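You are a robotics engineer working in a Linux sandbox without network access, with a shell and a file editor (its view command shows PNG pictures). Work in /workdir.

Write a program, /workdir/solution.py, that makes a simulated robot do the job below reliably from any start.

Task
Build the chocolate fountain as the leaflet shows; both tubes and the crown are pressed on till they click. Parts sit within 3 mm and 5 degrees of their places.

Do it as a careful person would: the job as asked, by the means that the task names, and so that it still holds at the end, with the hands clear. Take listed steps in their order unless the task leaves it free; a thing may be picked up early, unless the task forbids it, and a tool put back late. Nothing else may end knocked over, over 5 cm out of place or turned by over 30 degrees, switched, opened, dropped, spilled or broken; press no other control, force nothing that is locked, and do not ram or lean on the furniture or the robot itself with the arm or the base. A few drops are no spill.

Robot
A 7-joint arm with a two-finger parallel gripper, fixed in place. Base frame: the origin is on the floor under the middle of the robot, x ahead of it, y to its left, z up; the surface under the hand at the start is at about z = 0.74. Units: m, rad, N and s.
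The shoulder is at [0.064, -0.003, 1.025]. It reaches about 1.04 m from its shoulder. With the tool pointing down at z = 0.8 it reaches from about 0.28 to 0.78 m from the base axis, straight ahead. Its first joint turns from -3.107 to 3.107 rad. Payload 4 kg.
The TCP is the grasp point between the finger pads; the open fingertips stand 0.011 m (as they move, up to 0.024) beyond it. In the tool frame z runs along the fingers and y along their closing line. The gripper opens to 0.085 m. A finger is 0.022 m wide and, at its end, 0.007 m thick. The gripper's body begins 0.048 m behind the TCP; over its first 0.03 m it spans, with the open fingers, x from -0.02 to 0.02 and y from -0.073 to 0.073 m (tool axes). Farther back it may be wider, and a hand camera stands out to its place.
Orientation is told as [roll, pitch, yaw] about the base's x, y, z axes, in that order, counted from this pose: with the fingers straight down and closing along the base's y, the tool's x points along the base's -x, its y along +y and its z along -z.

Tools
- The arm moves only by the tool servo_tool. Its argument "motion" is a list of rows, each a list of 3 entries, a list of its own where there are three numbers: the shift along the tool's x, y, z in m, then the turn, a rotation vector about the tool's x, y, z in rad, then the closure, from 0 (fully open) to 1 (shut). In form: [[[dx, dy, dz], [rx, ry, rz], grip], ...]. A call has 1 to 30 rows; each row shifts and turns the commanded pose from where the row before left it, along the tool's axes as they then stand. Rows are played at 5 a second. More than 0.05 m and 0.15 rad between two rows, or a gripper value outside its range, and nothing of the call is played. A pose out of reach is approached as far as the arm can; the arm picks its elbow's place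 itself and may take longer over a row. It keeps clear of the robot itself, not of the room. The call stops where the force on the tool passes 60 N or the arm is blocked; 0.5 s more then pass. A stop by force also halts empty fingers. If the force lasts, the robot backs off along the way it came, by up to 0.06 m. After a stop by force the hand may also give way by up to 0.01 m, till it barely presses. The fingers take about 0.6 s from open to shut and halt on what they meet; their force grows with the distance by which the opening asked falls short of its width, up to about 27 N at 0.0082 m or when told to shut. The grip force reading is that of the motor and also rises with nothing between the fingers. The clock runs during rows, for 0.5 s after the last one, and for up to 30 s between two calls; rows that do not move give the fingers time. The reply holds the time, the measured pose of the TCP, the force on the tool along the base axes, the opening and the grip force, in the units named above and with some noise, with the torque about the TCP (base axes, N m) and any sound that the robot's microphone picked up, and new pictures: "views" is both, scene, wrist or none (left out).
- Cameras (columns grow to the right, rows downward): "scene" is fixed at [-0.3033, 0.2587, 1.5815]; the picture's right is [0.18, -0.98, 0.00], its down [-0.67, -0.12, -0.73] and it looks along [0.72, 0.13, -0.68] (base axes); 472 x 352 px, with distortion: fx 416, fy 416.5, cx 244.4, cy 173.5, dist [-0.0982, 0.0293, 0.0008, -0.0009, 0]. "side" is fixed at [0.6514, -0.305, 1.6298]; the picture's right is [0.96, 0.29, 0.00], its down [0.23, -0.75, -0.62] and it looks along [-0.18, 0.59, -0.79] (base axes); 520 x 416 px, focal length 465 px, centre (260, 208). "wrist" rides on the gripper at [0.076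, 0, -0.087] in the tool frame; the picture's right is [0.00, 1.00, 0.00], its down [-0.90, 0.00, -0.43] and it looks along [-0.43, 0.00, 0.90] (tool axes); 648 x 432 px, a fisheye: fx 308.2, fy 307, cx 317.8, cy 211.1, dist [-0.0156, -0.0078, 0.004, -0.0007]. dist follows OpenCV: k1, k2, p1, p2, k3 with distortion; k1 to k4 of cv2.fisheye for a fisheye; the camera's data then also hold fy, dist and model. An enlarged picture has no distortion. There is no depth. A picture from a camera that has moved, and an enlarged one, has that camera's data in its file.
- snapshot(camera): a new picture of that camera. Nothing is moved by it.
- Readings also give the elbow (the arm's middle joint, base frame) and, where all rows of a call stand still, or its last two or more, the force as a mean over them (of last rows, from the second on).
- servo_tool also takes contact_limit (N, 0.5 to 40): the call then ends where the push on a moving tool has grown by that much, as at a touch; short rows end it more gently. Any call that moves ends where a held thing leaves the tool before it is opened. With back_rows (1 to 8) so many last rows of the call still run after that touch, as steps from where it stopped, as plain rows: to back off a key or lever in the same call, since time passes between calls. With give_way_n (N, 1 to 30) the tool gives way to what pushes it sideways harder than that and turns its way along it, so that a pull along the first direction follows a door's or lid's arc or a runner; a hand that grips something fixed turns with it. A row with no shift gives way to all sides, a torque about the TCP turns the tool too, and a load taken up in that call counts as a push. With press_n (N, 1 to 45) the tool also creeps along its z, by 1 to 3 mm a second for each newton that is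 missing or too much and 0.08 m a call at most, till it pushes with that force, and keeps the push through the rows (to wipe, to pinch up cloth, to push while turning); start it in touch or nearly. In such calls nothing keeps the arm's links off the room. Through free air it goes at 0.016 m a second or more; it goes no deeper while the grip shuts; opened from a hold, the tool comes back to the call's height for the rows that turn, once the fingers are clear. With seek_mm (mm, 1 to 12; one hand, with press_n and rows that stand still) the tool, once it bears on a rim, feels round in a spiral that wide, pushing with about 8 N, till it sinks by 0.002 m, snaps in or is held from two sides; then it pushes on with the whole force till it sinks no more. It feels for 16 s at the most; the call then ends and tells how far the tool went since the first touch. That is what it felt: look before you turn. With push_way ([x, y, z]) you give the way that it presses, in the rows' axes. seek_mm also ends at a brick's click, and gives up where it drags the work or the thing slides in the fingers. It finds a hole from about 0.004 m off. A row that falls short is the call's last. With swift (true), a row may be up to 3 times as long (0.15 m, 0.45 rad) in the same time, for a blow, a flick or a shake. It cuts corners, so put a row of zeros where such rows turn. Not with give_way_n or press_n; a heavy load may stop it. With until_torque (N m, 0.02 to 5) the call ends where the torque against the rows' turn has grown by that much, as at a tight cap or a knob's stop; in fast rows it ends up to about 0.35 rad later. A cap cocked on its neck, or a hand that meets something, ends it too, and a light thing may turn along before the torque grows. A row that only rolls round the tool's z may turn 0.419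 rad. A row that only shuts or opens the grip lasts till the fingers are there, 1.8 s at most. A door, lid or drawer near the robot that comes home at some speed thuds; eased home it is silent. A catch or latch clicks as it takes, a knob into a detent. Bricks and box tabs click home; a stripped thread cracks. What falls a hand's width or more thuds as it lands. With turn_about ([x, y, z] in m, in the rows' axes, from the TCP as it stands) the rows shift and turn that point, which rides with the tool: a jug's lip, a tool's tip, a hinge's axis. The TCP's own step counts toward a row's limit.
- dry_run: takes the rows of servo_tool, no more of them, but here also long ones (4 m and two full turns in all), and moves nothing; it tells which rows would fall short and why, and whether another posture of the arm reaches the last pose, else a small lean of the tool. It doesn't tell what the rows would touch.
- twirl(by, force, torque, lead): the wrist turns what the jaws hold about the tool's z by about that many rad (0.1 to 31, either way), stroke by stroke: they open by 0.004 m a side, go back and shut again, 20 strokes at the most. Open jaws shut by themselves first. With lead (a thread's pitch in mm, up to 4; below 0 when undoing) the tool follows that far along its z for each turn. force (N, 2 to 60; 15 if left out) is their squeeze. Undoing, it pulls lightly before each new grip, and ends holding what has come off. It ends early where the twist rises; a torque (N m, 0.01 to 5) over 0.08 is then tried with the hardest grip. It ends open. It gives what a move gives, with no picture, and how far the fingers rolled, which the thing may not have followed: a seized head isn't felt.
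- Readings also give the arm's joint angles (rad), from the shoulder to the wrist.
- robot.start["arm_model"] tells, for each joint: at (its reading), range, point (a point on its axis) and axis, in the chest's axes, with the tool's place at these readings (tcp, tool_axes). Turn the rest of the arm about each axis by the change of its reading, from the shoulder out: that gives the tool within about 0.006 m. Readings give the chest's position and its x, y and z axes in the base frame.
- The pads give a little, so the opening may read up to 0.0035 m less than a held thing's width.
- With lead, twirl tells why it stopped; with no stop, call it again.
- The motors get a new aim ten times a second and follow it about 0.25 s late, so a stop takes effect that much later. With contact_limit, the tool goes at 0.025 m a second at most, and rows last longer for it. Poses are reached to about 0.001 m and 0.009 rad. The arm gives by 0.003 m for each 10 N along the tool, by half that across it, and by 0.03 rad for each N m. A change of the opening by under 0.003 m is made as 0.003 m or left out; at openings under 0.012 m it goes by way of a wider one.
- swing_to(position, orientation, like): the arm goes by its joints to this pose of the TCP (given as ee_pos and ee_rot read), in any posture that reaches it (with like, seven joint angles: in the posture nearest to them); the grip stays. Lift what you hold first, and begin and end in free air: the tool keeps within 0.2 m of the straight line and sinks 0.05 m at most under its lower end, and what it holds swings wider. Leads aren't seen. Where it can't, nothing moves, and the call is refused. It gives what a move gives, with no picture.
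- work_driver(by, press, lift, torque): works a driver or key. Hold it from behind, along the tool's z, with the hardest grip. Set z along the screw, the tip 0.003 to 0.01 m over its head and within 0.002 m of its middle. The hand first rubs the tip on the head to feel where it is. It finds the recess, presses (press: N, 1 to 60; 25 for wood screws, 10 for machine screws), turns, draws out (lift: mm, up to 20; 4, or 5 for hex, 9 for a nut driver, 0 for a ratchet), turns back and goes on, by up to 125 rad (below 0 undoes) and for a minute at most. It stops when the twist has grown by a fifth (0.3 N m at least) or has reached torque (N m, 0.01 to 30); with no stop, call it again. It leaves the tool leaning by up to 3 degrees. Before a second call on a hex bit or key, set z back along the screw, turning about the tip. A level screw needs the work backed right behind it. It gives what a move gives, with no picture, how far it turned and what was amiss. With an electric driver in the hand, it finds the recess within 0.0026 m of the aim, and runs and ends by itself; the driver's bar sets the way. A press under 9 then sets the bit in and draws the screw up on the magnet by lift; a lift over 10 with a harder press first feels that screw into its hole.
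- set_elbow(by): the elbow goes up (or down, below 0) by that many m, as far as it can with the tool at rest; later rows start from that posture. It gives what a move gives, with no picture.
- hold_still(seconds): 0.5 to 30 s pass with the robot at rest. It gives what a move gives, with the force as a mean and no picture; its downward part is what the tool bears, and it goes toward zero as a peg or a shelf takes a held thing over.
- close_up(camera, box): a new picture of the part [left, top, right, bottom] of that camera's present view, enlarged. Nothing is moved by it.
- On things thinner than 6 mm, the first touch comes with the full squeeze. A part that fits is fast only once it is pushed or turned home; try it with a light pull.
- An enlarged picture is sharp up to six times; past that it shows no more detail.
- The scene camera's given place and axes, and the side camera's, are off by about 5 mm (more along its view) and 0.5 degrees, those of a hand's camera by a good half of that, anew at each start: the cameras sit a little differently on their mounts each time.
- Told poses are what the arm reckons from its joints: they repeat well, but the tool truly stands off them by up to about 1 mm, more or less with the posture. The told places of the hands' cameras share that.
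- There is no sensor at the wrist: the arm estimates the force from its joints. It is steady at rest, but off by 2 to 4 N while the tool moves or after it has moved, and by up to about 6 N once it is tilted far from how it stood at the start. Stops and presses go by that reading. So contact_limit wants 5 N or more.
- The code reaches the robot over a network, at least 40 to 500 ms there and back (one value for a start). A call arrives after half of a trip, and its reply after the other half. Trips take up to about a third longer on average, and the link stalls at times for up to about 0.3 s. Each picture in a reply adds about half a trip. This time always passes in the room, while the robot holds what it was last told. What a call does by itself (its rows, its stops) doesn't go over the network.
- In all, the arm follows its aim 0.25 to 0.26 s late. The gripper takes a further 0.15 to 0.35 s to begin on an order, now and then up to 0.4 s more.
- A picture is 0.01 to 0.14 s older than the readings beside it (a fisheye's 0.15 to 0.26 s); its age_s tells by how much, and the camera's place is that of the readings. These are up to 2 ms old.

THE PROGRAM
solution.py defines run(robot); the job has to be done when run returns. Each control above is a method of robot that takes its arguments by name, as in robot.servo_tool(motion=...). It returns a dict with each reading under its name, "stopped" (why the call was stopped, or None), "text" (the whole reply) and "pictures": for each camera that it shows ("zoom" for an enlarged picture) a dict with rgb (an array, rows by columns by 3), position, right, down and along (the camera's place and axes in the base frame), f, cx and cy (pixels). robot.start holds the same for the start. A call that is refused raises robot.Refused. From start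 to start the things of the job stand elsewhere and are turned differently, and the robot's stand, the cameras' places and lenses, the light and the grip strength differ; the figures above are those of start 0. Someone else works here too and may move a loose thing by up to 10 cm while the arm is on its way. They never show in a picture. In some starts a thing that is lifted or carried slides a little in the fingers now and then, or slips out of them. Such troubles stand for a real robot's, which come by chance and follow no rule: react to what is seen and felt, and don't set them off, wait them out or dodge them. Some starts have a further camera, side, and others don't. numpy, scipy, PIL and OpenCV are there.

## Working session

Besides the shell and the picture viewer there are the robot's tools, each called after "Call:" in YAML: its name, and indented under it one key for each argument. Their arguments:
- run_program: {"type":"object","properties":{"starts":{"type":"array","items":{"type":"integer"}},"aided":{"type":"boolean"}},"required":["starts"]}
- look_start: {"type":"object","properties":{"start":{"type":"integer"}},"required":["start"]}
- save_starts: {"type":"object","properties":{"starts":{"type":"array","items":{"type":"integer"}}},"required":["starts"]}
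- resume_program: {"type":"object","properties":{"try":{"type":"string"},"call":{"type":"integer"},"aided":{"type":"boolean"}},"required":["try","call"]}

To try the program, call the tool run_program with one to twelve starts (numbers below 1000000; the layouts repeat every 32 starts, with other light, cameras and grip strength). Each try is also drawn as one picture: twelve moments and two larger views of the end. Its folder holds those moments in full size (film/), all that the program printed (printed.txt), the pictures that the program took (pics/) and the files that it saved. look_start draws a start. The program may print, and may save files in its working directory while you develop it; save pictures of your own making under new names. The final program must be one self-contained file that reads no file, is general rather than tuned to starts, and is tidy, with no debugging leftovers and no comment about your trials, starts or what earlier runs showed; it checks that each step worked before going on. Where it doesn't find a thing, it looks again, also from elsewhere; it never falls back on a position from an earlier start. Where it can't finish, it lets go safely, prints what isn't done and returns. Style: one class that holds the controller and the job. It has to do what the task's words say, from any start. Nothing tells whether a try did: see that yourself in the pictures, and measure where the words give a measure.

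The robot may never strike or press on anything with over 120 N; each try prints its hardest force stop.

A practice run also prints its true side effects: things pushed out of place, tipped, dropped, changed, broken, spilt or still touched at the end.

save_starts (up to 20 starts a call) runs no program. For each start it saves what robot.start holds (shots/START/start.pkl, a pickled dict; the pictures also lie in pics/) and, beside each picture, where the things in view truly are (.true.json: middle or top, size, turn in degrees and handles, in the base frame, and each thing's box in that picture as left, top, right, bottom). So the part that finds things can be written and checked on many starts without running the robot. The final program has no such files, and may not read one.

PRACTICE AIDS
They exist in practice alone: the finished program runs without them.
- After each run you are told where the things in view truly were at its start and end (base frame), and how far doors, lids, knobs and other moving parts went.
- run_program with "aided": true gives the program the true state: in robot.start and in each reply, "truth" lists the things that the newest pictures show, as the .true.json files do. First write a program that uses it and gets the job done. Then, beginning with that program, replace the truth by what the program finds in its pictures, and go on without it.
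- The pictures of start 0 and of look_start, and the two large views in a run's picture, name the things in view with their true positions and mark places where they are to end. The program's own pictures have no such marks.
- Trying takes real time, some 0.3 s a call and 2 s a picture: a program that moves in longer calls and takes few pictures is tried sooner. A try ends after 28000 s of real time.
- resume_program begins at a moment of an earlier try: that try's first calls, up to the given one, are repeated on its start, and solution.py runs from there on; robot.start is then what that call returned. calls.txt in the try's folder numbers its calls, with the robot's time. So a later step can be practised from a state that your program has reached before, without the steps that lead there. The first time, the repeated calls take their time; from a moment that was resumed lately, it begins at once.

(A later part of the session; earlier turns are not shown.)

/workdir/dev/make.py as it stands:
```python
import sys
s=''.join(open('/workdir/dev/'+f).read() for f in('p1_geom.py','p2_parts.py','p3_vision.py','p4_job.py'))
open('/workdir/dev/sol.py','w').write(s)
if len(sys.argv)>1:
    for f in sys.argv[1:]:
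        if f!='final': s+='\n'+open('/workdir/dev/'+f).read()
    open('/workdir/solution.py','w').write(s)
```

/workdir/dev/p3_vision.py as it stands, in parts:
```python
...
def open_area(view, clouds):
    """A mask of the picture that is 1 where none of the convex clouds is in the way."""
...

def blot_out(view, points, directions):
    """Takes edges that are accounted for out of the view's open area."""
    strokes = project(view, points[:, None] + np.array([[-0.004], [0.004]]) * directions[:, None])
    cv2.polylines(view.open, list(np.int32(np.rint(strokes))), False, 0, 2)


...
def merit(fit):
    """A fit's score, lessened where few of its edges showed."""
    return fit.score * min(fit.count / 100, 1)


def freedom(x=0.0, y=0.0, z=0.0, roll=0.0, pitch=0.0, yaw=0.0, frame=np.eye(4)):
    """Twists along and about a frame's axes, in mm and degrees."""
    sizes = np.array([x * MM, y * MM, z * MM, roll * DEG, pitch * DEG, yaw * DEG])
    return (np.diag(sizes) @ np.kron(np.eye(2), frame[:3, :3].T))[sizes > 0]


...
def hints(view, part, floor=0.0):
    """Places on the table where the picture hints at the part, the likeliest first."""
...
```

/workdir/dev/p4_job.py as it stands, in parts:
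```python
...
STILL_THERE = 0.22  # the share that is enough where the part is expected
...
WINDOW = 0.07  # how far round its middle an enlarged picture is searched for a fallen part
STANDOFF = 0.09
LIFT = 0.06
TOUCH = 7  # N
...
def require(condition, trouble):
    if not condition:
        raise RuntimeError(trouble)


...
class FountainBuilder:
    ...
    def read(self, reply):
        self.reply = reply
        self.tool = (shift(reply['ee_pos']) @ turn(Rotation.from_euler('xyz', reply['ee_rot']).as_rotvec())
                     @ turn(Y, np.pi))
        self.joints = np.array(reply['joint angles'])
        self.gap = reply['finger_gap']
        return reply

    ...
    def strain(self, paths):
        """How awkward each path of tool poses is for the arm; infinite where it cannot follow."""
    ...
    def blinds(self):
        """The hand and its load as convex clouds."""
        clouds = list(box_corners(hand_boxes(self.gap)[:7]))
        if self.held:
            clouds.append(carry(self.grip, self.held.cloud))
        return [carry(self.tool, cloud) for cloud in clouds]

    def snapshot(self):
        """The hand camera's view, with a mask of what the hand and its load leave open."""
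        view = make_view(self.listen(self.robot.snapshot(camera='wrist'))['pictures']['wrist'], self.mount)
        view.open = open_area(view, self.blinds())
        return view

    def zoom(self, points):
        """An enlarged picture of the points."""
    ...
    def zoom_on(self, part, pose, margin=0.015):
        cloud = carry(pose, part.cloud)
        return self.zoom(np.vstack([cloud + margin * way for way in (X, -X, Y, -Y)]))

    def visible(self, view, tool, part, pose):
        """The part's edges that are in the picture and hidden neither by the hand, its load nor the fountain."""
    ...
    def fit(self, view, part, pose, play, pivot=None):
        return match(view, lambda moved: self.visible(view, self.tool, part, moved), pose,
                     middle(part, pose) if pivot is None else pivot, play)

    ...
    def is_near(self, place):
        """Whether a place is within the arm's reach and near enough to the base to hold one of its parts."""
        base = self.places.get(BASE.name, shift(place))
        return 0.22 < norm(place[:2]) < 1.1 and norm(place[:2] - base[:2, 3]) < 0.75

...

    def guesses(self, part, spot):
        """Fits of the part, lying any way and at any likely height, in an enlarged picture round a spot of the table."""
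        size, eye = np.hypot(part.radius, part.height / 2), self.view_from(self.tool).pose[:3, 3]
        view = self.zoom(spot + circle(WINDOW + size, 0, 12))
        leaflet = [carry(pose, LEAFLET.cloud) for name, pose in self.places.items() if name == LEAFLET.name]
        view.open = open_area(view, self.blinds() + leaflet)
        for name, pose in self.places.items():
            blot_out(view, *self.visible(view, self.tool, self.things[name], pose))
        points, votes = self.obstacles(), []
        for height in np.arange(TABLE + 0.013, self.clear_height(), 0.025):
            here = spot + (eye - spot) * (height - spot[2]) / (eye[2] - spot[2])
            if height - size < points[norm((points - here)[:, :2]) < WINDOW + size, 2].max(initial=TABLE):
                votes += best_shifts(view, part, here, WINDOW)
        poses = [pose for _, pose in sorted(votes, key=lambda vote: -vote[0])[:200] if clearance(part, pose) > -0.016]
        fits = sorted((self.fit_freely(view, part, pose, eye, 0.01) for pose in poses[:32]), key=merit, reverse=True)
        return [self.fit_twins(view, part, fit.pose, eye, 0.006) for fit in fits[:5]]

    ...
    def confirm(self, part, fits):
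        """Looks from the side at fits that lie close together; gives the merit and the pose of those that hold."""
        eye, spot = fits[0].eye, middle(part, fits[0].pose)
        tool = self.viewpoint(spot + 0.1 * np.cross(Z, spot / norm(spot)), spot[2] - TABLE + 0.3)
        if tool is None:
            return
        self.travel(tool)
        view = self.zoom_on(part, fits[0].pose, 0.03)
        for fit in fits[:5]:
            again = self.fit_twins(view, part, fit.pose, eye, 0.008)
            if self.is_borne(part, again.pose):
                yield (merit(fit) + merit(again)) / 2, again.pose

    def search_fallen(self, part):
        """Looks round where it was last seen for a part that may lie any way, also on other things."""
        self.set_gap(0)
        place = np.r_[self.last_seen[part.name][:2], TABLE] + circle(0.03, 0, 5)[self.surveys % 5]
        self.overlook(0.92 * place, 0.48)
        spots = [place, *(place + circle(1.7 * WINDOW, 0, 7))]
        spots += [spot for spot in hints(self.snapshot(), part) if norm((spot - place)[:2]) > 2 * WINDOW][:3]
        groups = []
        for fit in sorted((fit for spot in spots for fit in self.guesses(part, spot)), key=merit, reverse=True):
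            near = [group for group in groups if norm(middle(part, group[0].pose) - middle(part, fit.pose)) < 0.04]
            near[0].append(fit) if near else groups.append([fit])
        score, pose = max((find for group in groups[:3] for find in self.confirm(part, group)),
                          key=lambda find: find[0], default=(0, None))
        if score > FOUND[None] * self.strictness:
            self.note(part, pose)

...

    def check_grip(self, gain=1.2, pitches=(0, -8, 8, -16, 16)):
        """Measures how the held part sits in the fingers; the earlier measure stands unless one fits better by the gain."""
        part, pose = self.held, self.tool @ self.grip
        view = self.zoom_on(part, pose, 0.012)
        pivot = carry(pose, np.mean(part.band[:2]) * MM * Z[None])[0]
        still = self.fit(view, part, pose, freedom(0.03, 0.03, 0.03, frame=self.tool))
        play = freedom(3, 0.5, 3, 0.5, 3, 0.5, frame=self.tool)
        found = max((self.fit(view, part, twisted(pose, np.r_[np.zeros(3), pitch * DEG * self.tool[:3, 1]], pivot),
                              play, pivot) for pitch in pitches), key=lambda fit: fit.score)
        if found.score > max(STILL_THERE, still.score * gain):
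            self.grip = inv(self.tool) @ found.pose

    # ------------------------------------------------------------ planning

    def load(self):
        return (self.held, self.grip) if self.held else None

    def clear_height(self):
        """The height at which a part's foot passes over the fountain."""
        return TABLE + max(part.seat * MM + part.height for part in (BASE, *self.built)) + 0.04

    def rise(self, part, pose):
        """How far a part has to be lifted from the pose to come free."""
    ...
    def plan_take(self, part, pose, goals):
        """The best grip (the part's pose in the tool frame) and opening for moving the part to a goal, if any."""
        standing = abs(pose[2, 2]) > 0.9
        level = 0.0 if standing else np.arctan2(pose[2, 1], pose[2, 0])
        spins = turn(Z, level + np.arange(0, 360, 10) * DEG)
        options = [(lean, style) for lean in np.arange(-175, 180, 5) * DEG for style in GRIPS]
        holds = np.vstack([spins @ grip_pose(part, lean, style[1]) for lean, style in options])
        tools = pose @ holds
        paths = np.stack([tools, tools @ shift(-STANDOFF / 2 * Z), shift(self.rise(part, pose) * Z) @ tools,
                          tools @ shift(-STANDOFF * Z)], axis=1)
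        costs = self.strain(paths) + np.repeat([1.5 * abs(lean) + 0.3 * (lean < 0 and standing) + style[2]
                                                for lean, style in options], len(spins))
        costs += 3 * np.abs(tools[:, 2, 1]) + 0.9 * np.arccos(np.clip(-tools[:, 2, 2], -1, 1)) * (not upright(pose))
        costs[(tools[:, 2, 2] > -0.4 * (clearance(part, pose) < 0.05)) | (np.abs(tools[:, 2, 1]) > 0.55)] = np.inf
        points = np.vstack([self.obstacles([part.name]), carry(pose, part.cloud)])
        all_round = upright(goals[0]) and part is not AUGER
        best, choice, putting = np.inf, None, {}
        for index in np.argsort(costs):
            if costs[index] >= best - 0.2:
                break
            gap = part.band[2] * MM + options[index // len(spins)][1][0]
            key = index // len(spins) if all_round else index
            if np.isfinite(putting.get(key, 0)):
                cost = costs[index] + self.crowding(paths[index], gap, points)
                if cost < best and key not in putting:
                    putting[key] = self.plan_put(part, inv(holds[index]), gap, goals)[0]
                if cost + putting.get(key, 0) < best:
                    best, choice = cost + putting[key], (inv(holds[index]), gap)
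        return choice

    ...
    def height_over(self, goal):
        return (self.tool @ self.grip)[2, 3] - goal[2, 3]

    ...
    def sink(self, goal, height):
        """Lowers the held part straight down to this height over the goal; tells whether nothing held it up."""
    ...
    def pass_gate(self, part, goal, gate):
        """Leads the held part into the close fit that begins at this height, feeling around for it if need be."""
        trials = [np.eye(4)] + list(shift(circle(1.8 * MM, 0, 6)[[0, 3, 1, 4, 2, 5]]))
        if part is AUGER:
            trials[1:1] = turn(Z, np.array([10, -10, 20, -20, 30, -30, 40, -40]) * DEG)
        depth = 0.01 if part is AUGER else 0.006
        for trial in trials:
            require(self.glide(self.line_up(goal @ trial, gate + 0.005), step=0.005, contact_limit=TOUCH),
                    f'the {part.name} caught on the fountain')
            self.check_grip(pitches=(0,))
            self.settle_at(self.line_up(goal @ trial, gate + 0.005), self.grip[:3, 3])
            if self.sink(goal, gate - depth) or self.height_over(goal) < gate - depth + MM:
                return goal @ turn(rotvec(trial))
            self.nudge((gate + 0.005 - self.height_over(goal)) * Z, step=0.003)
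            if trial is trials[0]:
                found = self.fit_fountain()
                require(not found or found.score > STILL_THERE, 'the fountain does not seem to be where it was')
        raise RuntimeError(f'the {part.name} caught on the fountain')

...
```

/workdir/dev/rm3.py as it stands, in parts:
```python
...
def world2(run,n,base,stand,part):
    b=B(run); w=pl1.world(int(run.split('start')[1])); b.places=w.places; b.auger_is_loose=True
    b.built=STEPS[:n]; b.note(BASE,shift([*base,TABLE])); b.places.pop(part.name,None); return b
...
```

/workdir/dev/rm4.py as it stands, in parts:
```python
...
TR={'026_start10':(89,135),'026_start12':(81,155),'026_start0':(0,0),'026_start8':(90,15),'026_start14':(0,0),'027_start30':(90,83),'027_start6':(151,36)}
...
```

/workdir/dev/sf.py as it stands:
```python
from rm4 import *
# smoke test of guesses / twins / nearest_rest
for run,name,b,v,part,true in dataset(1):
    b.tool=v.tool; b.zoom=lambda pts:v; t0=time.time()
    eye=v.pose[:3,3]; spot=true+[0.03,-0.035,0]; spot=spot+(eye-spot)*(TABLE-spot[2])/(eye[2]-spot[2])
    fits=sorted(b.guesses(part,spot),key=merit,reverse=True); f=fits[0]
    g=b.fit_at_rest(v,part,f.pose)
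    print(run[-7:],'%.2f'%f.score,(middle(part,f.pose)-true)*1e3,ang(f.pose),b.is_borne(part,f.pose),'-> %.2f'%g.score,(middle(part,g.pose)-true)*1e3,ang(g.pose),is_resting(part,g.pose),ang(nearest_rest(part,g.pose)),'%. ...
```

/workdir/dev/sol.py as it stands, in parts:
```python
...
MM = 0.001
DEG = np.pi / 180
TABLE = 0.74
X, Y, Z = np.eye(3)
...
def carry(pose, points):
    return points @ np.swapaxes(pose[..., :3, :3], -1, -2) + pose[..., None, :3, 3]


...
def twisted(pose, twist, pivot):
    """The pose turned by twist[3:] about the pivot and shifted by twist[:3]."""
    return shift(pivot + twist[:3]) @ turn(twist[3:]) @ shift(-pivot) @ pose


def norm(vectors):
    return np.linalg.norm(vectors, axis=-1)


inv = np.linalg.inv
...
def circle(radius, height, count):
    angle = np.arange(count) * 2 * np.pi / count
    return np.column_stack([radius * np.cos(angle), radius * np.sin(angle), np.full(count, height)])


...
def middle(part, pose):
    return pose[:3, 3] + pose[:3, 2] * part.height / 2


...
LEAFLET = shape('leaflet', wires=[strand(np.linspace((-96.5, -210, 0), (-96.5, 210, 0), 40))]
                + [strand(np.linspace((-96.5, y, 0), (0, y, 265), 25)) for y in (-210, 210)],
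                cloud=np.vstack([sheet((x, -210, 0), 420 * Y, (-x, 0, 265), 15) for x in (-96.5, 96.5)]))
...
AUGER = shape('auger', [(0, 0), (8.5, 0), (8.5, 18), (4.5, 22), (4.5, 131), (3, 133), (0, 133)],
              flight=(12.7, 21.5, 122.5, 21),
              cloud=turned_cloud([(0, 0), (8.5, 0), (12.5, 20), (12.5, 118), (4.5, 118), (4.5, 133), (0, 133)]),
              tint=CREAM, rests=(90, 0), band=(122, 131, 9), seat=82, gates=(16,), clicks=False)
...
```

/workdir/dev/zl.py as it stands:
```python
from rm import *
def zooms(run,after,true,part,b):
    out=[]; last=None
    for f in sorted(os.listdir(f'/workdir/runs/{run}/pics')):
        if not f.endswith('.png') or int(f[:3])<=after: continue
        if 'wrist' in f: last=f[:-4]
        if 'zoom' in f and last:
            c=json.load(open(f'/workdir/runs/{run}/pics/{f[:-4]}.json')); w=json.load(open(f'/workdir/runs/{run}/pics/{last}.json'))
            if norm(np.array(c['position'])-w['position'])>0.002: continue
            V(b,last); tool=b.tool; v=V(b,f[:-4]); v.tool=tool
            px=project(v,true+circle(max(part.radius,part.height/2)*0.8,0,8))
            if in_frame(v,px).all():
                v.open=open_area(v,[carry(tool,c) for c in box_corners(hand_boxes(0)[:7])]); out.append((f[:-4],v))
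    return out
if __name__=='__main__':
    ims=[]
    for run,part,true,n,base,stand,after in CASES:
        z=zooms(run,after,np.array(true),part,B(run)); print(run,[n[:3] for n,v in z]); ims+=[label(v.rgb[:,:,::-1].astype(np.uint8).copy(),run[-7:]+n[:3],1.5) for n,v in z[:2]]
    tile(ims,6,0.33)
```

```bash
cd /workdir && awk '/confirm first 0.38 \[439/{p=1} p' runs/028_start45/log.txt | grep -v "fit.locate\|>find\|>search \|>>measure\|>check_grip\|swing" | sed -e 's/  */ /g' -e 's/\[ /[/g' -e 's/, /,/g'| cut -c1-180 | head -64
```

```text
 confirm first 0.38 [439. 409. 851.] tilt 167.4 az 45 yaw -70.9 | 0.36 [439. 410. 857.] tilt 19.9 az -138 yaw -137.7
 confirm then 0.25 [445. 417. 839.] tilt 11.1 az -158 yaw 115.8 | 0.24 [444. 414. 848.] tilt 13.8 az -144 yaw 126.3 TRUE ([0.377,0.437,0.841],70,-162.0)
>>plan_take auger
 plan lean -0 gap 25 cpu 0.0
>>take auger
 #220 382.9 servo 4x d[0. 0. 0.] r0.0 -> p[224.0,480.6,906.1] f[1.8,-0.2,-0.8] gap 24.8 gf 0 
 fit[measure] zoom auger score 0.57 n 117 at [376.9 438.4 841.1] moved [1. 0.4 -4. ] tilt 70.3 az 164 yaw -131.2 ERR [-0.1 1.4 0.1] tilt 70 yaw -162.0 (#221)
 #222 386.4 servo cont=8 11x d[6.9 1.3 52.2] r1.4 -> p[268.8,468.7,881.4] f[-0.1,1.0,1.6] gap 24.8 gf 0 
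 fit[measure] zoom auger score 0.68 n 118 at [377.2 438.5 841.1] moved [0.3 0.1 0. ] tilt 69.7 az 164 yaw -160.9 ERR [0.2 1.5 0.1] tilt 70 yaw -162.0 (#223)
 #224 389.6 servo cont=8 9x d[-1.2 0.1 40.3] r0.6 -> p[305.9,458.7,868.9] f[1.0,0.6,0.8] gap 24.8 gf 0 
 #225 390.5 servo 1x d[0.3 0.1 -0.2] r0.0 -> p[305.6,458.9,869.2] f[1.0,0.7,0.9] gap 24.8 gf 0 
 fit[measure] zoom auger score 0.65 n 121 at [376.7 438.4 841.2] moved [-0.5 -0. 0.1] tilt 70.0 az 164 yaw -149.6 ERR [-0.3 1.4 0.2] tilt 70 yaw -162.0 (#226)
 #227 393.1 servo 4x d[0. 0. 0.] r0.0 -> p[305.2,458.6,868.0] f[1.3,0.8,1.2] gap 8.8 gf 37 
 #228 395.2 servo 6x d[-55.8 -0.1 -20.6] r0.0 -> p[304.9,458.7,928.0] f[1.2,1.2,-0.5] gap 8.8 gf 37 
 grip change [0. 0. 0.] [-0. 0. 0.]
 fit[check_grip] zoom auger score 0.18 n 100 at [366. 442.7 878.1] moved [-2.8 2. -8.4] tilt 46.5 az 164 yaw -168.4 ERR [3. 1.7 16.1] tilt 41 yaw 178.0 (#229)
>>seat auger
>>>look_past_load 
 fountain score 0.54 n 408 at [449.1 417.4 740.3] moved [0.1 -0. 0.3] ERR [-0.9 1.4]
 grip change [0. 0. 0.] [-0. 0. 0.]
 fit[check_grip] zoom auger score 0.17 n 140 at [449.9 418.1 947.3] moved [0.7 1. 2.5] tilt 3.1 az -158 yaw 38.0 ERR [-39.1 -12.9 2.3] tilt 29 yaw 30.0 (#236)
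 #237 407.5 servo 1x d[0.1 0.1 0. ] r0.0 -> p[449.2,417.4,1023.7] f[0.2,-1.0,0.8] gap 8.8 gf 37 
>>>pass_gate auger
 #238 409.6 servo cont=7 7x d[-0.2 -0. 35. ] r0.0 -> p[449.4,417.6,988.0] f[0.8,0.3,-0.3] gap 8.8 gf 37 
 grip change [0. 0. 0.] [-0. 0. 0.]
 fit[check_grip] zoom auger score 0.09 n 137 at [454.5 419.7 905.1] moved [5. 2.5 -3.9] tilt 1.5 az -2 yaw 38.0 ERR [-34.5 -11.3 -3.9] tilt 29 yaw 30.0 (#239)
 #240 410.9 servo 1x d[-0.3 -0.2 -0.3] r0.0 -> p[449.3,417.5,988.8] f[0.8,0.3,-0.4] gap 8.8 gf 37 
 #241 412.8 servo cont=7 6x d[-0.1 -0. 15.3] r0.0 -> p[449.7,417.7,972.9] f[0.3,-1.2,1.1] gap 8.8 gf 37 
 #242 415.0 servo cont=7 6x d[-0.1 -0. 17.4] r0.0 -> p[448.1,418.2,963.2] f[-1.1,-1.0,3.0] gap 8.8 gf 36 STOP row 6: 
 #244 418.1 servo 5x d[-0.4 0.2 -0. ] r20.0 -> p[448.5,417.0,962.3] f[1.4,-1.4,-1.0] gap 8.8 gf 37 
 #245 419.6 servo 3x d[0.2 -0.1 0. ] r10.0 -> p[448.4,418.2,963.1] f[-0.9,-1.1,2.0] gap 8.8 gf 37 
>>>let_go 
 #246 421.5 servo 4x d[0. 0. 0.] r0.0 -> p[448.6,417.5,962.4] f[1.7,-0.7,-1.6] gap 25.6 gf 0 
 #247 424.1 servo 9x d[0. 0. -90.] r0.0 -> p[448.5,417.3,1052.1] f[1.0,-0.2,-2.3] gap 25.6 gf 0 
>>is_seated auger
 fit[is_seated] zoom auger score 0.12 n 144 at [451.6 420.3 884.6] moved [2.5 2.9 -3.9] tilt 1.9 az 160 yaw 127.9 ERR [-10.4 -26.7 57.6] tilt 102 yaw 111.0 (#248)
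 fountain score 0.78 n 431 at [449.8 417.1 739.9] moved [0.8 -0.2 -0.1] ERR [-0.2 1.1]
>>is_seated auger
 fit[is_seated] zoom auger score 0.17 n 122 at [446.8 418.2 887.7] moved [-2.2 0.9 -0.8] tilt 0.3 az -115 yaw -52.1 ERR [-15.2 -28.8 60.7] tilt 102 yaw 111.0 (#252)
 fountain score 0.75 n 460 at [449.2 417.3 740.3] moved [-0.6 0.1 0.3] ERR [-0.8 1.3]
>>is_seated auger
 fit[is_seated] zoom auger score 0.16 n 144 at [449.5 416.1 887.8] moved [0.4 -1.2 -0.7] tilt 1.5 az -74 yaw 127.9 ERR [-12.5 -30.9 60.8] tilt 102 yaw 111.0 (#256)
 EXC in add RuntimeError('the auger does not sit right')
>draw_back 
>add auger
>>locate auger
>>>>survey 
>>>>search_fallen auger
 #261 439.6 servo 4x d[0. 0. 0.] r0.0 -> p[394.1,360.5,1050.7] f[2.7,-0.1,-1.5] gap 0.0 gf 30 
 confirm first 0.63 [444. 409. 847.] tilt 167.5 az 52 yaw 45.6
 confirm then 0.41 [450. 417. 817.] tilt 15.2 az -163 yaw -43.5 TRUE ([0.462,0.447,0.827],102,111.0)
 confirm first 0.54 [461. 448. 825.] tilt 102.4 az -162 yaw 108.6 | 0.53 [461. 448. 825.] tilt 102.4 az -162 yaw 108.7 | 0.52 [461. 448. 827.] tilt 103.0 az -162 yaw 109.6
 confirm then 0.52 [461. 448. 825.] tilt 100.7 az -162 yaw 106.6 | 0.56 [461. 448. 828.] tilt 103.8 az -162 yaw 109.1 | 0.54 [460. 448. 827.] tilt 103.6 az -162 yaw 107.5 | 0.54 [4
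 confirm first 0.46 [598. 359. 840.] tilt 148.3 az 12 yaw 63.0 | 0.43 [590. 355. 855.] tilt 148.3 az 4 yaw -114.4 | 0.43 [588. 357. 860.] tilt 147.0 az 12 yaw -63.5
 confirm then 0.26 [608. 361. 829.] tilt 36.8 az -161 yaw -120.0 | 0.25 [604. 362. 833.] tilt 35.6 az -167 yaw -144.4 | 0.23 [600. 361. 820.] tilt 29.6 az -161 yaw 147.5 | 0.22 [62
>>plan_take auger
>>move_closer auger
>>>plan_take auger
 plan lean -70 gap 25 cpu 0.3
>>>plan_take auger
>>>plan_take auger
 plan lean -75 gap 25 cpu 0.4
>>>plan_take auger
>>>plan_take auger
```

```bash
cd /workdir && for p in auger "long tube" "stepped tube" basin crown "small tier" "medium tier" "large tier"; do echo -n "$p: "; grep -h "fit\[check_grip\] zoom $p" runs/02[3-7]*/log.txt | sed -E 's/.* score ([0-9.]+) n.*/\1/' | sort -n | awk '{a[NR]=$1} END{print NR,":",a[1],a[2],a[3],a[5],a[int(NR*.1)],a[int(NR/2)],a[NR]}'; done; grep -H "fit\[check_grip\] zoom" runs/02[3-7]*/log.txt | grep "score 0\.[01]\|score 0.2[0-6]" | cut -c6-200; python -c "
import cv2;print(cv2.imread('runs/028_start45/pics/'+sorted(f for f in __import__('os').listdir('runs/028_start45/pics') if 'zoom.png' in f)[30]).shape)"
```

```text
auger: 104 : 0.36 0.36 0.39 0.40 0.43 0.50 0.60
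long tube: 138 : 0.31 0.37 0.39 0.42 0.48 0.58 0.78
stepped tube: 131 : 0.36 0.37 0.39 0.39 0.44 0.59 0.72
basin: 146 : 0.52 0.54 0.55 0.56 0.58 0.64 0.78
crown: 70 : 0.47 0.53 0.53 0.54 0.58 0.63 0.70
small tier: 75 : 0.42 0.44 0.44 0.47 0.48 0.53 0.64
medium tier: 108 : 0.43 0.47 0.48 0.48 0.52 0.60 0.74
large tier: 108 : 0.52 0.53 0.54 0.55 0.56 0.65 0.79
(648, 648, 3)
```

```bash
cd /workdir/dev && python - <<'E'
def sub(f,a,b,n=1):
    s=open(f).read(); assert s.count(a)>=1,(f,a); assert n==0 or s.count(a)==n,(f,a,s.count(a)); open(f,'w').write(s.replace(a,b))
f='p4_job.py'
s=open(f).read()
i=s.index("    def check_grip("); j=s.index("    # ------------------------------------------------------------ planning")
s=s[:i]+'''    def check_grip(self, gain=1.2, pitches=(0, -8, 8, -16, 16)):
        """Measures how the held part sits in the fingers; tells whether the picture agrees.

        The earlier measure stands unless one fits better by the gain.
        """
        part, pose = self.held, self.tool @ self.grip
        view = self.zoom_on(part, pose, 0.012)
        pivot = carry(pose, np.mean(part.band[:2]) * MM * Z[None])[0]
        still = self.fit(view, part, pose, freedom(0.03, 0.03, 0.03, frame=self.tool))
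        if still.count < 80:
            return True
        play = freedom(3, 0.5, 3, 0.5, 3, 0.5, frame=self.tool)
        for trials in (pitches, range(-56, 57, 8)):
            found = max((self.fit(view, part, twisted(pose, np.r_[0 * Z, pitch * DEG * self.tool[:3, 1]], pivot),
                                  play, pivot) for pitch in trials), key=merit)
            if max(found.score, still.score) > 0.3:
                break
        if found.score > max(STILL_THERE, still.score * gain):
            self.grip = inv(self.tool) @ found.pose
        return max(found.score, still.score) > STILL_THERE

'''+s[j:]
open(f,'w').write(s)
sub(f,"""            self.check_grip(pitches=(0,))
""","""            require(self.check_grip(pitches=(0,)), f'the {part.name} sits askew in the fingers')
""")
sub(f,"""            if self.sink(goal, gate - depth) or self.height_over(goal) < gate - depth + MM:
""","""            slack = 3 * MM if self.sink(goal, gate - depth) else MM
            if self.height_over(goal) < gate - depth + slack:
""")
sub(f,"""        costs = self.strain(paths) + np.repeat([1.5 * abs(lean) + 0.3 * (lean < 0 and standing) + style[2]
                                                for lean, style in options], len(spins))
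""","""        costs = self.strain(paths) + np.repeat([1.5 * abs(lean) + 0.3 * (lean < 0 and standing) + style[2]
                                                + 3 * (lean > UNSEEN and part is AUGER) for lean, style in options],
                                               len(spins))
""")
sub(f,"STANDOFF = 0.09\n","UNSEEN = 55 * DEG  # held at a greater lean, the auger's foot points out of the camera's sight\nSTANDOFF = 0.09\n")
sub(f,"""        spots += [spot for spot in hints(self.snapshot(), part) if norm((spot - place)[:2]) > 2 * WINDOW][:3]
""","""        spots += [spot for spot in hints(self.snapshot(), part)
                  if self.is_near(spot) and norm((spot - place)[:2]) > 2 * WINDOW][:3]
""")
sub(f,"""        view = self.zoom(spot + circle(WINDOW + size, 0, 12))
        leaflet = [carry(pose, LEAFLET.cloud) for name, pose in self.places.items() if name == LEAFLET.name]
        view.open = open_area(view, self.blinds() + leaflet)
        for name, pose in self.places.items():
            blot_out(view, *self.visible(view, self.tool, self.things[name], pose))
""","""        view = self.sift(self.zoom(spot + circle(WINDOW + size, 0, 12)))
""")
sub(f,"""        view = self.zoom_on(part, fits[0].pose, 0.03)
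""","""        view = self.sift(self.zoom_on(part, fits[0].pose, 0.03))
""")
sub(f,"""    def guesses(self""",'''    def sift(self, view):
        """The view without the edges of the hand and of the things that are known."""
        leaflet = [carry(pose, LEAFLET.cloud) for name, pose in self.places.items() if name == LEAFLET.name]
        view.open = open_area(view, self.blinds() + leaflet)
        for name, pose in self.places.items():
            blot_out(view, *self.visible(view, self.tool, self.things[name], pose))
        view.tensor *= view.open[..., None]
        return view

    def guesses(self''')
sub('p3_vision.py',"False, 0, 2)","False, 0, BW)")
sub('p3_vision.py',"def blot_out","BW=4\ndef blot_out")
E
python make.py; cat > sf3.py <<'E'
from rm4 import *
import copy
data=[]
for run,part,true,n,base,stand,after in CASES[:7]:
    b=world2(run,n,base,stand,part)
    for name,v in zooms(run,after,np.array(true),part,b)[:3]: data.append((run,name,b,v,part,np.array(true),TR[run]))
b=world2('028_start45',1,[.4492,.4173],None,AUGER)
for after,upto,true,tr in ((190,215,[.377,.437,.841],(70,164)),(260,280,[.462,.447,.827],(102,-162))):
    for name,v in [z for z in zooms('028_start45',after,np.array(true),AUGER,b) if int(z[0][:3])<upto][:4]: data.append(('028_start45',name,b,v,AUGER,np.array(true),tr))
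for run,name,b,v0,part,true,tr in data:
    b.tool=v0.tool; o=[]
    eye=v0.pose[:3,3]; spot=true+[0.03,-0.035,0]; spot=spot+(eye-spot)*(TABLE-spot[2])/(eye[2]-spot[2])
    t,a=np.array(tr)*DEG; ax=np.array([np.sin(t)*np.cos(a),np.sin(t)*np.sin(a),np.cos(t)])
    ok=lambda p: norm(middle(part,p)-true)<0.022 and abs(p[:3,2]@ax)>0.96
    for bw in (2,6):
        sol.BW=bw; v=copy.deepcopy(v0); b.zoom=lambda pts:v
        tw=sorted(b.guesses(part,spot),key=merit,reverse=True)
        o.append('%.2f/%.2f'%(max([merit(f) for f in tw if ok(f.pose)],default=0),max([merit(f) for f in tw if not ok(f.pose)],default=0)))
    print(run[-7:],name[:3],*o)
E
python sf3.py
```

```text
Traceback (most recent call last):
  File "/workdir/dev/sf3.py", line 7, in <module>
    b=world2('028_start45',1,[.4492,.4173],None,AUGER)
  File "/workdir/dev/rm3.py", line 4, in world2
    b=B(run); w=pl1.world(int(run.split('start')[1])); b.places=w.places; b.auger_is_loose=True
  File "/workdir/dev/off.py", line 8, in B
    b=FountainBuilder(SimpleNamespace(start=pickle.load(open(f'/workdir/shots/{k}/start.pkl','rb'))))
                                                        ~~~~^^^^^^^^^^^^^^^^^^^^^^^^^^^^^^^^^^^^^^
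FileNotFoundError: [Errno 2] No such file or directory: '/workdir/shots/45/start.pkl'
```

Call:
save_starts:
  starts: [45]

```text
shots/45: start.pkl, pics/000_scene.true.json, pics/000_wrist.true.json, pics/000_side.true.json
```

```bash
cd /workdir/dev && sed -i "s/w=pl1.world(int(run.split('start')\[1\]))/w=pl1.world(int(run.split('start')[1])%32)/" rm3.py pl4.py && python sf3.py
```

```text
start10 155 0.59/0.00 0.49/0.35
start10 169 0.54/0.00 0.51/0.00
start10 208 0.57/0.00 0.55/0.00
start12 149 0.57/0.30 0.57/0.30
start12 253 0.49/0.00 0.49/0.00
start12 265 0.00/0.48 0.00/0.48
_start0 143 0.62/0.00 0.62/0.27
_start0 155 0.65/0.00 0.63/0.00
_start0 197 0.60/0.00 0.59/0.00
_start8 143 0.66/0.00 0.66/0.00
_start8 148 0.52/0.00 0.52/0.00
_start8 152 0.46/0.00 0.46/0.00
start14 142 0.54/0.44 0.54/0.44
start30 160 0.51/0.00 0.51/0.00
start30 161 0.53/0.00 0.53/0.00
start30 185 0.50/0.00 0.50/0.00
_start6 666 0.59/0.00 0.57/0.00
_start6 683 0.61/0.00 0.60/0.00
_start6 709 0.68/0.00 0.66/0.00
```

```bash
cd /workdir/dev && ls ../runs/028_start45/pics | grep png | tr '\n' ' ' | sed 's/.png//g' | cut -c1-1500
```

```text
000_scene 000_side 000_wrist 006_wrist 007_zoom 008_zoom 009_zoom 010_zoom 016_wrist 017_zoom 018_zoom 019_zoom 020_zoom 021_zoom 027_wrist 028_zoom 032_zoom 036_zoom 040_zoom 044_zoom 048_zoom 052_wrist 057_zoom 060_zoom 068_zoom 072_zoom 075_zoom 076_zoom 080_zoom 084_zoom 097_zoom 101_zoom 102_zoom 106_zoom 107_zoom 110_wrist 115_zoom 117_zoom 121_zoom 124_zoom 129_scene 134_wrist 135_zoom 136_zoom 138_zoom 139_zoom 140_zoom 142_zoom 143_zoom 144_zoom 146_zoom 147_zoom 148_zoom 152_zoom 156_zoom 161_zoom 165_wrist 166_zoom 170_zoom 172_zoom 175_zoom 178_zoom 184_zoom 185_zoom 195_zoom 198_zoom 212_zoom 217_zoom 218_zoom 221_zoom 222_zoom 225_wrist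 226_zoom 231_wrist 232_zoom 233_zoom 234_zoom 235_zoom 236_zoom 237_zoom 239_zoom 240_zoom 241_zoom 242_zoom 243_zoom 247_zoom 250_zoom 253_zoom 259_zoom 261_zoom 264_zoom 267_zoom 274_zoom 275_zoom 278_zoom 288_zoom 291_zoom 292_zoom 295_zoom 296_zoom 299_wrist 300_zoom 304_wrist 305_zoom 306_zoom 308_zoom 309_zoom 310_zoom 311_zoom 312_zoom 313_zoom 315_zoom 316_zoom 317_zoom 320_zoom 323_zoom 327_zoom 330_wrist 331_zoom 334_wrist 335_zoom 339_wrist 340_zoom 343_wrist 344_zoom 347_wrist 348_zoom 352_wrist 353_zoom 356_wrist 357_zoom 360_wrist 361_zoom 
```

```bash
cd /workdir/dev && sed -i 's/((190,215,\[/((230,244,[/; s/(260,280,\[/(303,318,[/; s/in CASES\[:7\]:/in CASES[:0]:/' sf3.py && python sf3.py
```

```text
start45 232 0.53/0.00 0.50/0.00
start45 235 0.51/0.00 0.49/0.00
start45 236 0.51/0.00 0.49/0.00
start45 305 0.54/0.00 0.53/0.00
start45 308 0.51/0.00 0.50/0.00
start45 309 0.53/0.00 0.52/0.00
```

```bash
cd /workdir/dev && sed -i '/^BW=4$/d; s/False, 0, BW)/False, 0, 4)/' p3_vision.py && python make.py tail.py drop.py && python sf.py | head -2
```

```text
start10 0.56 [-2.   0.4 -2.5] tilt 89.0 az 137 True -> 0.58 [-2.3  0.7 -2.9] tilt 88.9 az 137 False tilt 90.0 az 137 3.7s
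start12 0.57 [-0.8  3.4 -3.5] tilt 80.6 az 155 True -> 0.58 [-1.1  3.5 -3.7] tilt 80.5 az 155 False tilt 90.0 az 155 4.0s
```

Call:
run_program:
  starts: [6,19,45,15,40,42,43,44]
  aided: true

```text
start 6: the program ran to its end; ended at 2055 s after 1267 calls; force stops 0; side effects: none; picture: runs/030_start6/film.png
truly, at the start (base frame, m): fountain base middle [0.417, 0.404, 0.789], turned -53.0 degrees; steel basin middle [0.25, 0.519, 0.754], turned -43.0 degrees; white auger middle [0.167, 0.647, 0.814], turned -25.0 degrees; large tier middle [0.616, 0.336, 0.757], turned 156.0 degrees; medium tier middle [0.714, 0.204, 0.756], turned -115.0 degrees; small tier middle [0.561, 0.118, 0.754], turned -151.0 degrees; long tube middle [0.44, 0.11, 0.76], turned -41.0 degrees; stepped tube middle [0.436, 0.236, 0.76], turned 39.0 degrees; steel crown middle [0.088, 0.58, 0.752], turned -82.0 degrees
truly, at the end (base frame, m): fountain base middle [0.417, 0.404, 0.789], turned -53.0 degrees; steel basin middle [0.417, 0.404, 0.816], turned -63.0 degrees; white auger middle [0.416, 0.404, 0.888], turned -52.0 degrees; large tier middle [0.418, 0.404, 0.859], turned 3.0 degrees; medium tier middle [0.418, 0.404, 0.895], turned -85.0 degrees; small tier middle [0.417, 0.404, 0.928], turned -118.0 degrees; long tube middle [0.417, 0.404, 0.855], turned -91.0 degrees; stepped tube middle [0.417, 0.404, 0.927], turned -94.0 degrees; steel crown middle [0.216, 0.499, 0.762], turned 108.0 degrees; auger stand middle [0.166, 0.647, 0.752], turned -25.0 degrees; fountain leaflet middle [0.33, 0.78, 0.873], turned -54.0 degrees
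Mishap: the basin slipped out of the fingers.
Mishap: the auger slipped out of the fingers.
Mishap: the long tube slipped out of the fingers.
Mishap: the large tier slipped out of the fingers.
Mishap: the stepped tube slipped out of the fingers.
Mishap: the medium tier slipped out of the fingers.
Mishap: the small tier slipped out of the fingers.
Mishap: the crown slipped out of the fingers.
Mishap: the crown slipped out of the fingers.
Mishap: the crown is no longer where it was.
Mishap: the crown cannot be reached.
Mishap: the crown cannot be reached.
Mishap: the crown is no longer where it was.
Mishap: the crown is no longer where it was.
Mishap: the crown is no longer where it was.
Mishap: the crown cannot be reached.
Mishap: the crown cannot be reached.
Mishap: the crown cannot be reached.
Mishap: the crown cannot be reached.
Not done: the crown is not in place.

start 19: the program ran to its end; ended at 1200 s after 661 calls; force stops 0; side effects: none; picture: runs/030_start19/film.png
truly, at the start (base frame, m): fountain base middle [0.557, 0.452, 0.789], turned 29.0 degrees; steel basin middle [0.383, 0.567, 0.754], turned -53.0 degrees; white auger middle [0.229, 0.641, 0.814], turned -51.0 degrees; large tier middle [0.748, 0.37, 0.757], turned -38.0 degrees; medium tier middle [0.887, 0.269, 0.756], turned 100.0 degrees; small tier middle [0.528, 0.228, 0.754], turned 136.0 degrees; long tube middle [0.665, 0.248, 0.76], turned 13.0 degrees; stepped tube middle [0.747, 0.142, 0.76], turned 9.0 degrees; steel crown middle [0.463, 0.305, 0.752], turned 135.0 degrees
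truly, at the end (base frame, m): fountain base middle [0.557, 0.452, 0.789], turned 29.0 degrees; steel basin middle [0.557, 0.452, 0.816], turned -71.0 degrees; white auger middle [0.557, 0.451, 0.888], turned -61.0 degrees; large tier middle [0.557, 0.451, 0.859], turned -149.0 degrees; medium tier middle [0.558, 0.451, 0.895], turned 47.0 degrees; small tier middle [0.558, 0.451, 0.928], turned 175.0 degrees; long tube middle [0.557, 0.451, 0.855], turned -62.0 degrees; stepped tube middle [0.557, 0.451, 0.927], turned -137.0 degrees; steel crown middle [0.557, 0.451, 0.964], turned 106.0 degrees
Mishap: the basin slipped out of the fingers.
Mishap: the auger slipped out of the fingers.
Mishap: the long tube slipped out of the fingers.
Mishap: the large tier slipped out of the fingers.
Mishap: the stepped tube slipped out of the fingers.
Mishap: the medium tier slipped out of the fingers.
Mishap: the small tier slipped out of the fingers.
Mishap: the crown slipped out of the fingers.
Mishap: the small tier cannot be reached.
Mishap: the small tier cannot be reached.
Mishap: the small tier cannot be reached.
Mishap: the small tier cannot be reached.
Mishap: the small tier cannot be reached.
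Mishap: the small tier cannot be reached.
Mishap: the small tier cannot be reached.
Mishap: the small tier cannot be reached.
Mishap: the small tier cannot be reached.
Mishap: the small tier cannot be reached.
Mishap: the small tier cannot be reached.
Mishap: the small tier cannot be reached.
Not done: a joint has not clicked.

start 45: the program ran to its end; ended at 1880 s after 1103 calls; force stops 0; side effects: fountain tube is still touched; picture: runs/030_start45/film.png
truly, at the start (base frame, m): fountain base middle [0.45, 0.416, 0.789], turned -52.0 degrees; steel basin middle [0.292, 0.566, 0.754], turned -47.0 degrees; white auger middle [0.191, 0.679, 0.814], turned -34.0 degrees; large tier middle [0.637, 0.361, 0.757], turned -51.0 degrees; medium tier middle [0.754, 0.237, 0.756], turned 50.0 degrees; small tier middle [0.593, 0.198, 0.754], turned -30.0 degrees; long tube middle [0.363, 0.294, 0.76], turned 94.0 degrees; stepped tube middle [0.681, 0.12, 0.76], turned -74.0 degrees; steel crown middle [0.179, 0.48, 0.752], turned -47.0 degrees
truly, at the end (base frame, m): fountain base middle [0.45, 0.416, 0.789], turned -52.0 degrees; steel basin middle [0.45, 0.416, 0.816], turned -71.0 degrees; white auger middle [0.45, 0.416, 0.888], turned -141.0 degrees; large tier middle [0.637, 0.361, 0.757], turned -51.0 degrees; medium tier middle [0.754, 0.237, 0.756], turned 50.0 degrees; small tier middle [0.593, 0.198, 0.754], turned -30.0 degrees; long tube middle [0.129, 0.151, 0.085], turned -59.0 degrees; stepped tube middle [0.681, 0.12, 0.76], turned -74.0 degrees; steel crown middle [0.179, 0.48, 0.752], turned -47.0 degrees
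Mishap: the basin slipped out of the fingers.
Mishap: the basin is no longer where it was.
Mishap: the auger slipped out of the fingers.
Mishap: the auger has shifted.
Mishap: the long tube slipped out of the fingers.
Mishap: the long tube is nowhere to be seen.
Mishap: the long tube is nowhere to be seen.
Mishap: the long tube is nowhere to be seen.
Mishap: the long tube is no longer where it was.
Mishap: the long tube is nowhere to be seen.
Mishap: the long tube is nowhere to be seen.
Mishap: the long tube is nowhere to be seen.
Mishap: the long tube is no longer where it was.
Mishap: the long tube is no longer where it was.
Mishap: the long tube is nowhere to be seen.
Mishap: the long tube is nowhere to be seen.
Not done: the long tube is not in place, the large tier is not in place, the stepped tube is not in place, the medium tier is not in place, the small tier is not in place, the crown is not in place.

start 15: the program ran to its end; ended at 1557 s after 828 calls; force stops 0; side effects: none; picture: runs/030_start15/film.png
truly, at the start (base frame, m): fountain base middle [0.575, 0.017, 0.789], turned -98.0 degrees; steel basin middle [0.583, 0.203, 0.754], turned -91.0 degrees; white auger middle [0.573, 0.42, 0.814], turned -79.0 degrees; large tier middle [0.63, -0.145, 0.757], turned -90.0 degrees; medium tier middle [0.701, -0.321, 0.756], turned -107.0 degrees; small tier middle [0.427, -0.058, 0.754], turned 18.0 degrees; long tube middle [0.738, -0.027, 0.76], turned -94.0 degrees; stepped tube middle [0.496, -0.168, 0.76], turned 93.0 degrees; steel crown middle [0.439, 0.098, 0.752], turned 150.0 degrees; auger stand middle [0.573, 0.42, 0.752], turned -79.0 degrees
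truly, at the end (base frame, m): fountain base middle [0.575, 0.017, 0.789], turned -98.0 degrees; steel basin middle [0.575, 0.017, 0.816], turned -104.0 degrees; white auger middle [0.576, 0.016, 0.888], turned -100.0 degrees; large tier middle [0.576, 0.018, 0.859], turned 77.0 degrees; medium tier middle [0.576, 0.018, 0.895], turned 69.0 degrees; small tier middle [0.575, 0.018, 0.928], turned 24.0 degrees; long tube middle [0.575, 0.017, 0.855], turned -110.0 degrees; stepped tube middle [0.575, 0.017, 0.927], turned -117.0 degrees; steel crown middle [0.436, 0.145, 0.752], turned -74.0 degrees
Mishap: the basin slipped out of the fingers.
Mishap: the basin slipped out of the fingers.
Mishap: the auger slipped out of the fingers.
Mishap: the long tube is no longer where it was.
Mishap: the long tube slipped out of the fingers.
Mishap: the large tier slipped out of the fingers.
Mishap: the large tier slipped out of the fingers.
Mishap: the stepped tube slipped out of the fingers.
Mishap: the medium tier slipped out of the fingers.
Mishap: the small tier slipped out of the fingers.
Mishap: the crown slipped out of the fingers.
Mishap: the crown cannot be reached.
Mishap: the crown cannot be reached.
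Mishap: the crown cannot be reached.
Mishap: the crown cannot be reached.
Mishap: the crown cannot be reached.
Mishap: the crown cannot be reached.
Mishap: the crown cannot be reached.
Mishap: the crown cannot be reached.
Mishap: the crown cannot be reached.
Mishap: the crown cannot be reached.
Mishap: the crown cannot be reached.
Not done: the crown is not in place.

start 40: the program ran to its end; ended at 1108 s after 793 calls; force stops 1, the hardest at 60 N; side effects: none; picture: runs/030_start40/film.png
truly, at the start (base frame, m): fountain base middle [0.38, 0.355, 0.789], turned -37.0 degrees; steel basin middle [0.275, 0.523, 0.754], turned -43.0 degrees; white auger middle [0.036, 0.528, 0.814], turned -76.0 degrees; large tier middle [0.512, 0.24, 0.757], turned -135.0 degrees; medium tier middle [0.694, 0.27, 0.756], turned 158.0 degrees; small tier middle [0.423, 0.08, 0.754], turned 124.0 degrees; long tube middle [0.343, 0.165, 0.76], turned -37.0 degrees; stepped tube middle [0.61, 0.133, 0.76], turned 125.0 degrees; steel crown middle [0.208, 0.34, 0.752], turned 143.0 degrees
truly, at the end (base frame, m): fountain base middle [0.38, 0.355, 0.789], turned -37.0 degrees; steel basin middle [0.38, 0.355, 0.816], turned -66.0 degrees; white auger middle [0.38, 0.354, 0.888], turned 52.0 degrees; large tier middle [0.38, 0.355, 0.859], turned -113.0 degrees; medium tier middle [0.381, 0.355, 0.895], turned 167.0 degrees; small tier middle [0.38, 0.355, 0.928], turned 154.0 degrees; long tube middle [0.38, 0.355, 0.855], turned 151.0 degrees; stepped tube middle [0.38, 0.355, 0.927], turned 135.0 degrees; steel crown middle [0.38, 0.355, 0.964], turned 128.0 degrees
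Mishap: the basin slipped out of the fingers.
Mishap: the auger slipped out of the fingers.
Mishap: the auger has shifted.
Mishap: the auger cannot be seated with this grip.
Mishap: the auger cannot be seated with this grip.
Mishap: the long tube slipped out of the fingers.
Mishap: the large tier slipped out of the fingers.
Mishap: the stepped tube slipped out of the fingers.
Mishap: the medium tier slipped out of the fingers.
Mishap: the small tier slipped out of the fingers.
Mishap: the crown slipped out of the fingers.
Mishap: the crown slipped out of the fingers.
The fountain is built.

start 42: the program ran to its end; ended at 996 s after 714 calls; force stops 0; side effects: none; picture: runs/030_start42/film.png
truly, at the start (base frame, m): fountain base middle [0.383, 0.504, 0.789], turned -44.0 degrees; steel basin middle [0.22, 0.598, 0.754], turned -43.0 degrees; white auger middle [0.159, 0.764, 0.814], turned -40.0 degrees; large tier middle [0.558, 0.393, 0.757], turned -139.0 degrees; medium tier middle [0.459, 0.24, 0.756], turned -53.0 degrees; small tier middle [0.258, 0.392, 0.754], turned -34.0 degrees; long tube middle [0.318, 0.292, 0.76], turned 31.0 degrees; stepped tube middle [0.592, 0.146, 0.76], turned -173.0 degrees; steel crown middle [0.049, 0.688, 0.752], turned 124.0 degrees
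truly, at the end (base frame, m): fountain base middle [0.383, 0.504, 0.789], turned -44.0 degrees; steel basin middle [0.383, 0.505, 0.816], turned -50.0 degrees; white auger middle [0.383, 0.505, 0.888], turned -43.0 degrees; large tier middle [0.383, 0.505, 0.859], turned 82.0 degrees; medium tier middle [0.383, 0.505, 0.895], turned -32.0 degrees; small tier middle [0.383, 0.505, 0.928], turned -44.0 degrees; long tube middle [0.383, 0.505, 0.855], turned -169.0 degrees; stepped tube middle [0.383, 0.505, 0.927], turned -171.0 degrees; steel crown middle [0.383, 0.505, 0.964], turned 113.0 degrees; fountain leaflet middle [0.36, 0.822, 0.873], turned -49.0 degrees
Mishap: the basin slipped out of the fingers.
Mishap: the auger slipped out of the fingers.
Mishap: the long tube slipped out of the fingers.
Mishap: the large tier slipped out of the fingers.
Mishap: the large tier slipped out of the fingers.
Mishap: the stepped tube slipped out of the fingers.
Mishap: the medium tier slipped out of the fingers.
Mishap: the small tier slipped out of the fingers.
Mishap: the small tier slipped out of the fingers.
Mishap: the small tier slipped out of the fingers.
Mishap: the crown slipped out of the fingers.
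The fountain is built.

start 43: the program ran to its end; ended at 198 s after 162 calls; force stops 0; side effects: none; picture: runs/030_start43/film.png
truly, at the start (base frame, m): fountain base middle [0.387, 0.51, 0.789], turned -43.0 degrees; steel basin middle [0.29, 0.687, 0.754], turned -44.0 degrees; white auger middle [0.096, 0.624, 0.814], turned -33.0 degrees; large tier middle [0.646, 0.455, 0.757], turned -57.0 degrees; medium tier middle [0.764, 0.316, 0.756], turned 75.0 degrees; small tier middle [0.536, 0.273, 0.754], turned -74.0 degrees; long tube middle [0.431, 0.341, 0.76], turned -148.0 degrees; stepped tube middle [0.617, 0.19, 0.76], turned 41.0 degrees; steel crown middle [0.255, 0.45, 0.752], turned -99.0 degrees; auger stand middle [0.096, 0.624, 0.752], turned -33.0 degrees
truly, at the end (base frame, m): fountain base middle [0.387, 0.51, 0.789], turned -43.0 degrees; steel basin middle [0.388, 0.511, 0.816], turned -53.0 degrees; white auger middle [0.096, 0.624, 0.814], turned -33.0 degrees; large tier middle [0.646, 0.455, 0.757], turned -57.0 degrees; medium tier middle [0.764, 0.316, 0.756], turned 75.0 degrees; small tier middle [0.536, 0.273, 0.754], turned -74.0 degrees; long tube middle [0.431, 0.341, 0.76], turned -148.0 degrees; stepped tube middle [0.617, 0.19, 0.76], turned 41.0 degrees; steel crown middle [0.255, 0.45, 0.752], turned -99.0 degrees; auger stand middle [0.096, 0.624, 0.752], turned -33.0 degrees
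Mishap: the basin slipped out of the fingers.
Mishap: the auger cannot be reached.
Mishap: the auger cannot be reached.
Mishap: the auger cannot be reached.
Mishap: the auger cannot be reached.
Mishap: the auger cannot be reached.
Mishap: the auger cannot be reached.
Mishap: the auger cannot be reached.
Mishap: the auger cannot be reached.
Mishap: the auger cannot be reached.
Mishap: the auger cannot be reached.
Mishap: the auger cannot be reached.
Mishap: the auger cannot be reached.
Not done: the auger is not in place, the long tube is not in place, the large tier is not in place, the stepped tube is not in place, the medium tier is not in place, the small tier is not in place, the crown is not in place.

start 44: the program ran to its end; ended at 1487 s after 738 calls; force stops 0; side effects: none; picture: runs/030_start44/film.png
truly, at the start (base frame, m): fountain base middle [0.433, 0.398, 0.789], turned -48.0 degrees; steel basin middle [0.275, 0.523, 0.754], turned 29.0 degrees; white auger middle [0.196, 0.698, 0.814], turned -27.0 degrees; large tier middle [0.569, 0.295, 0.757], turned -52.0 degrees; medium tier middle [0.762, 0.269, 0.756], turned 43.0 degrees; small tier middle [0.524, 0.106, 0.754], turned 44.0 degrees; long tube middle [0.741, 0.059, 0.76], turned -64.0 degrees; stepped tube middle [0.621, 0.165, 0.76], turned -7.0 degrees; steel crown middle [0.458, 0.219, 0.752], turned -42.0 degrees
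truly, at the end (base frame, m): fountain base middle [0.433, 0.398, 0.789], turned -48.0 degrees; steel basin middle [0.434, 0.399, 0.816], turned 6.0 degrees; white auger middle [0.433, 0.399, 0.888], turned -49.0 degrees; large tier middle [0.434, 0.399, 0.859], turned 177.0 degrees; medium tier middle [0.434, 0.399, 0.895], turned -102.0 degrees; small tier middle [0.434, 0.399, 0.928], turned 88.0 degrees; long tube middle [0.434, 0.399, 0.855], turned -41.0 degrees; stepped tube middle [0.434, 0.399, 0.927], turned -44.0 degrees; steel crown middle [0.582, 0.294, 0.752], turned -58.0 degrees
Mishap: the basin slipped out of the fingers.
Mishap: the auger slipped out of the fingers.
Mishap: the long tube slipped out of the fingers.
Mishap: the large tier slipped out of the fingers.
Mishap: the stepped tube slipped out of the fingers.
Mishap: the medium tier slipped out of the fingers.
Mishap: the small tier slipped out of the fingers.
Mishap: the crown slipped out of the fingers.
Mishap: the crown cannot be reached.
Mishap: the crown cannot be reached.
Mishap: the crown cannot be reached.
Mishap: the crown cannot be reached.
Mishap: the crown cannot be reached.
Mishap: the crown cannot be reached.
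Mishap: the crown cannot be reached.
Mishap: the crown cannot be reached.
Mishap: the crown cannot be reached.
Mishap: the crown cannot be reached.
Mishap: the crown cannot be reached.
Not done: the crown is not in place.
```

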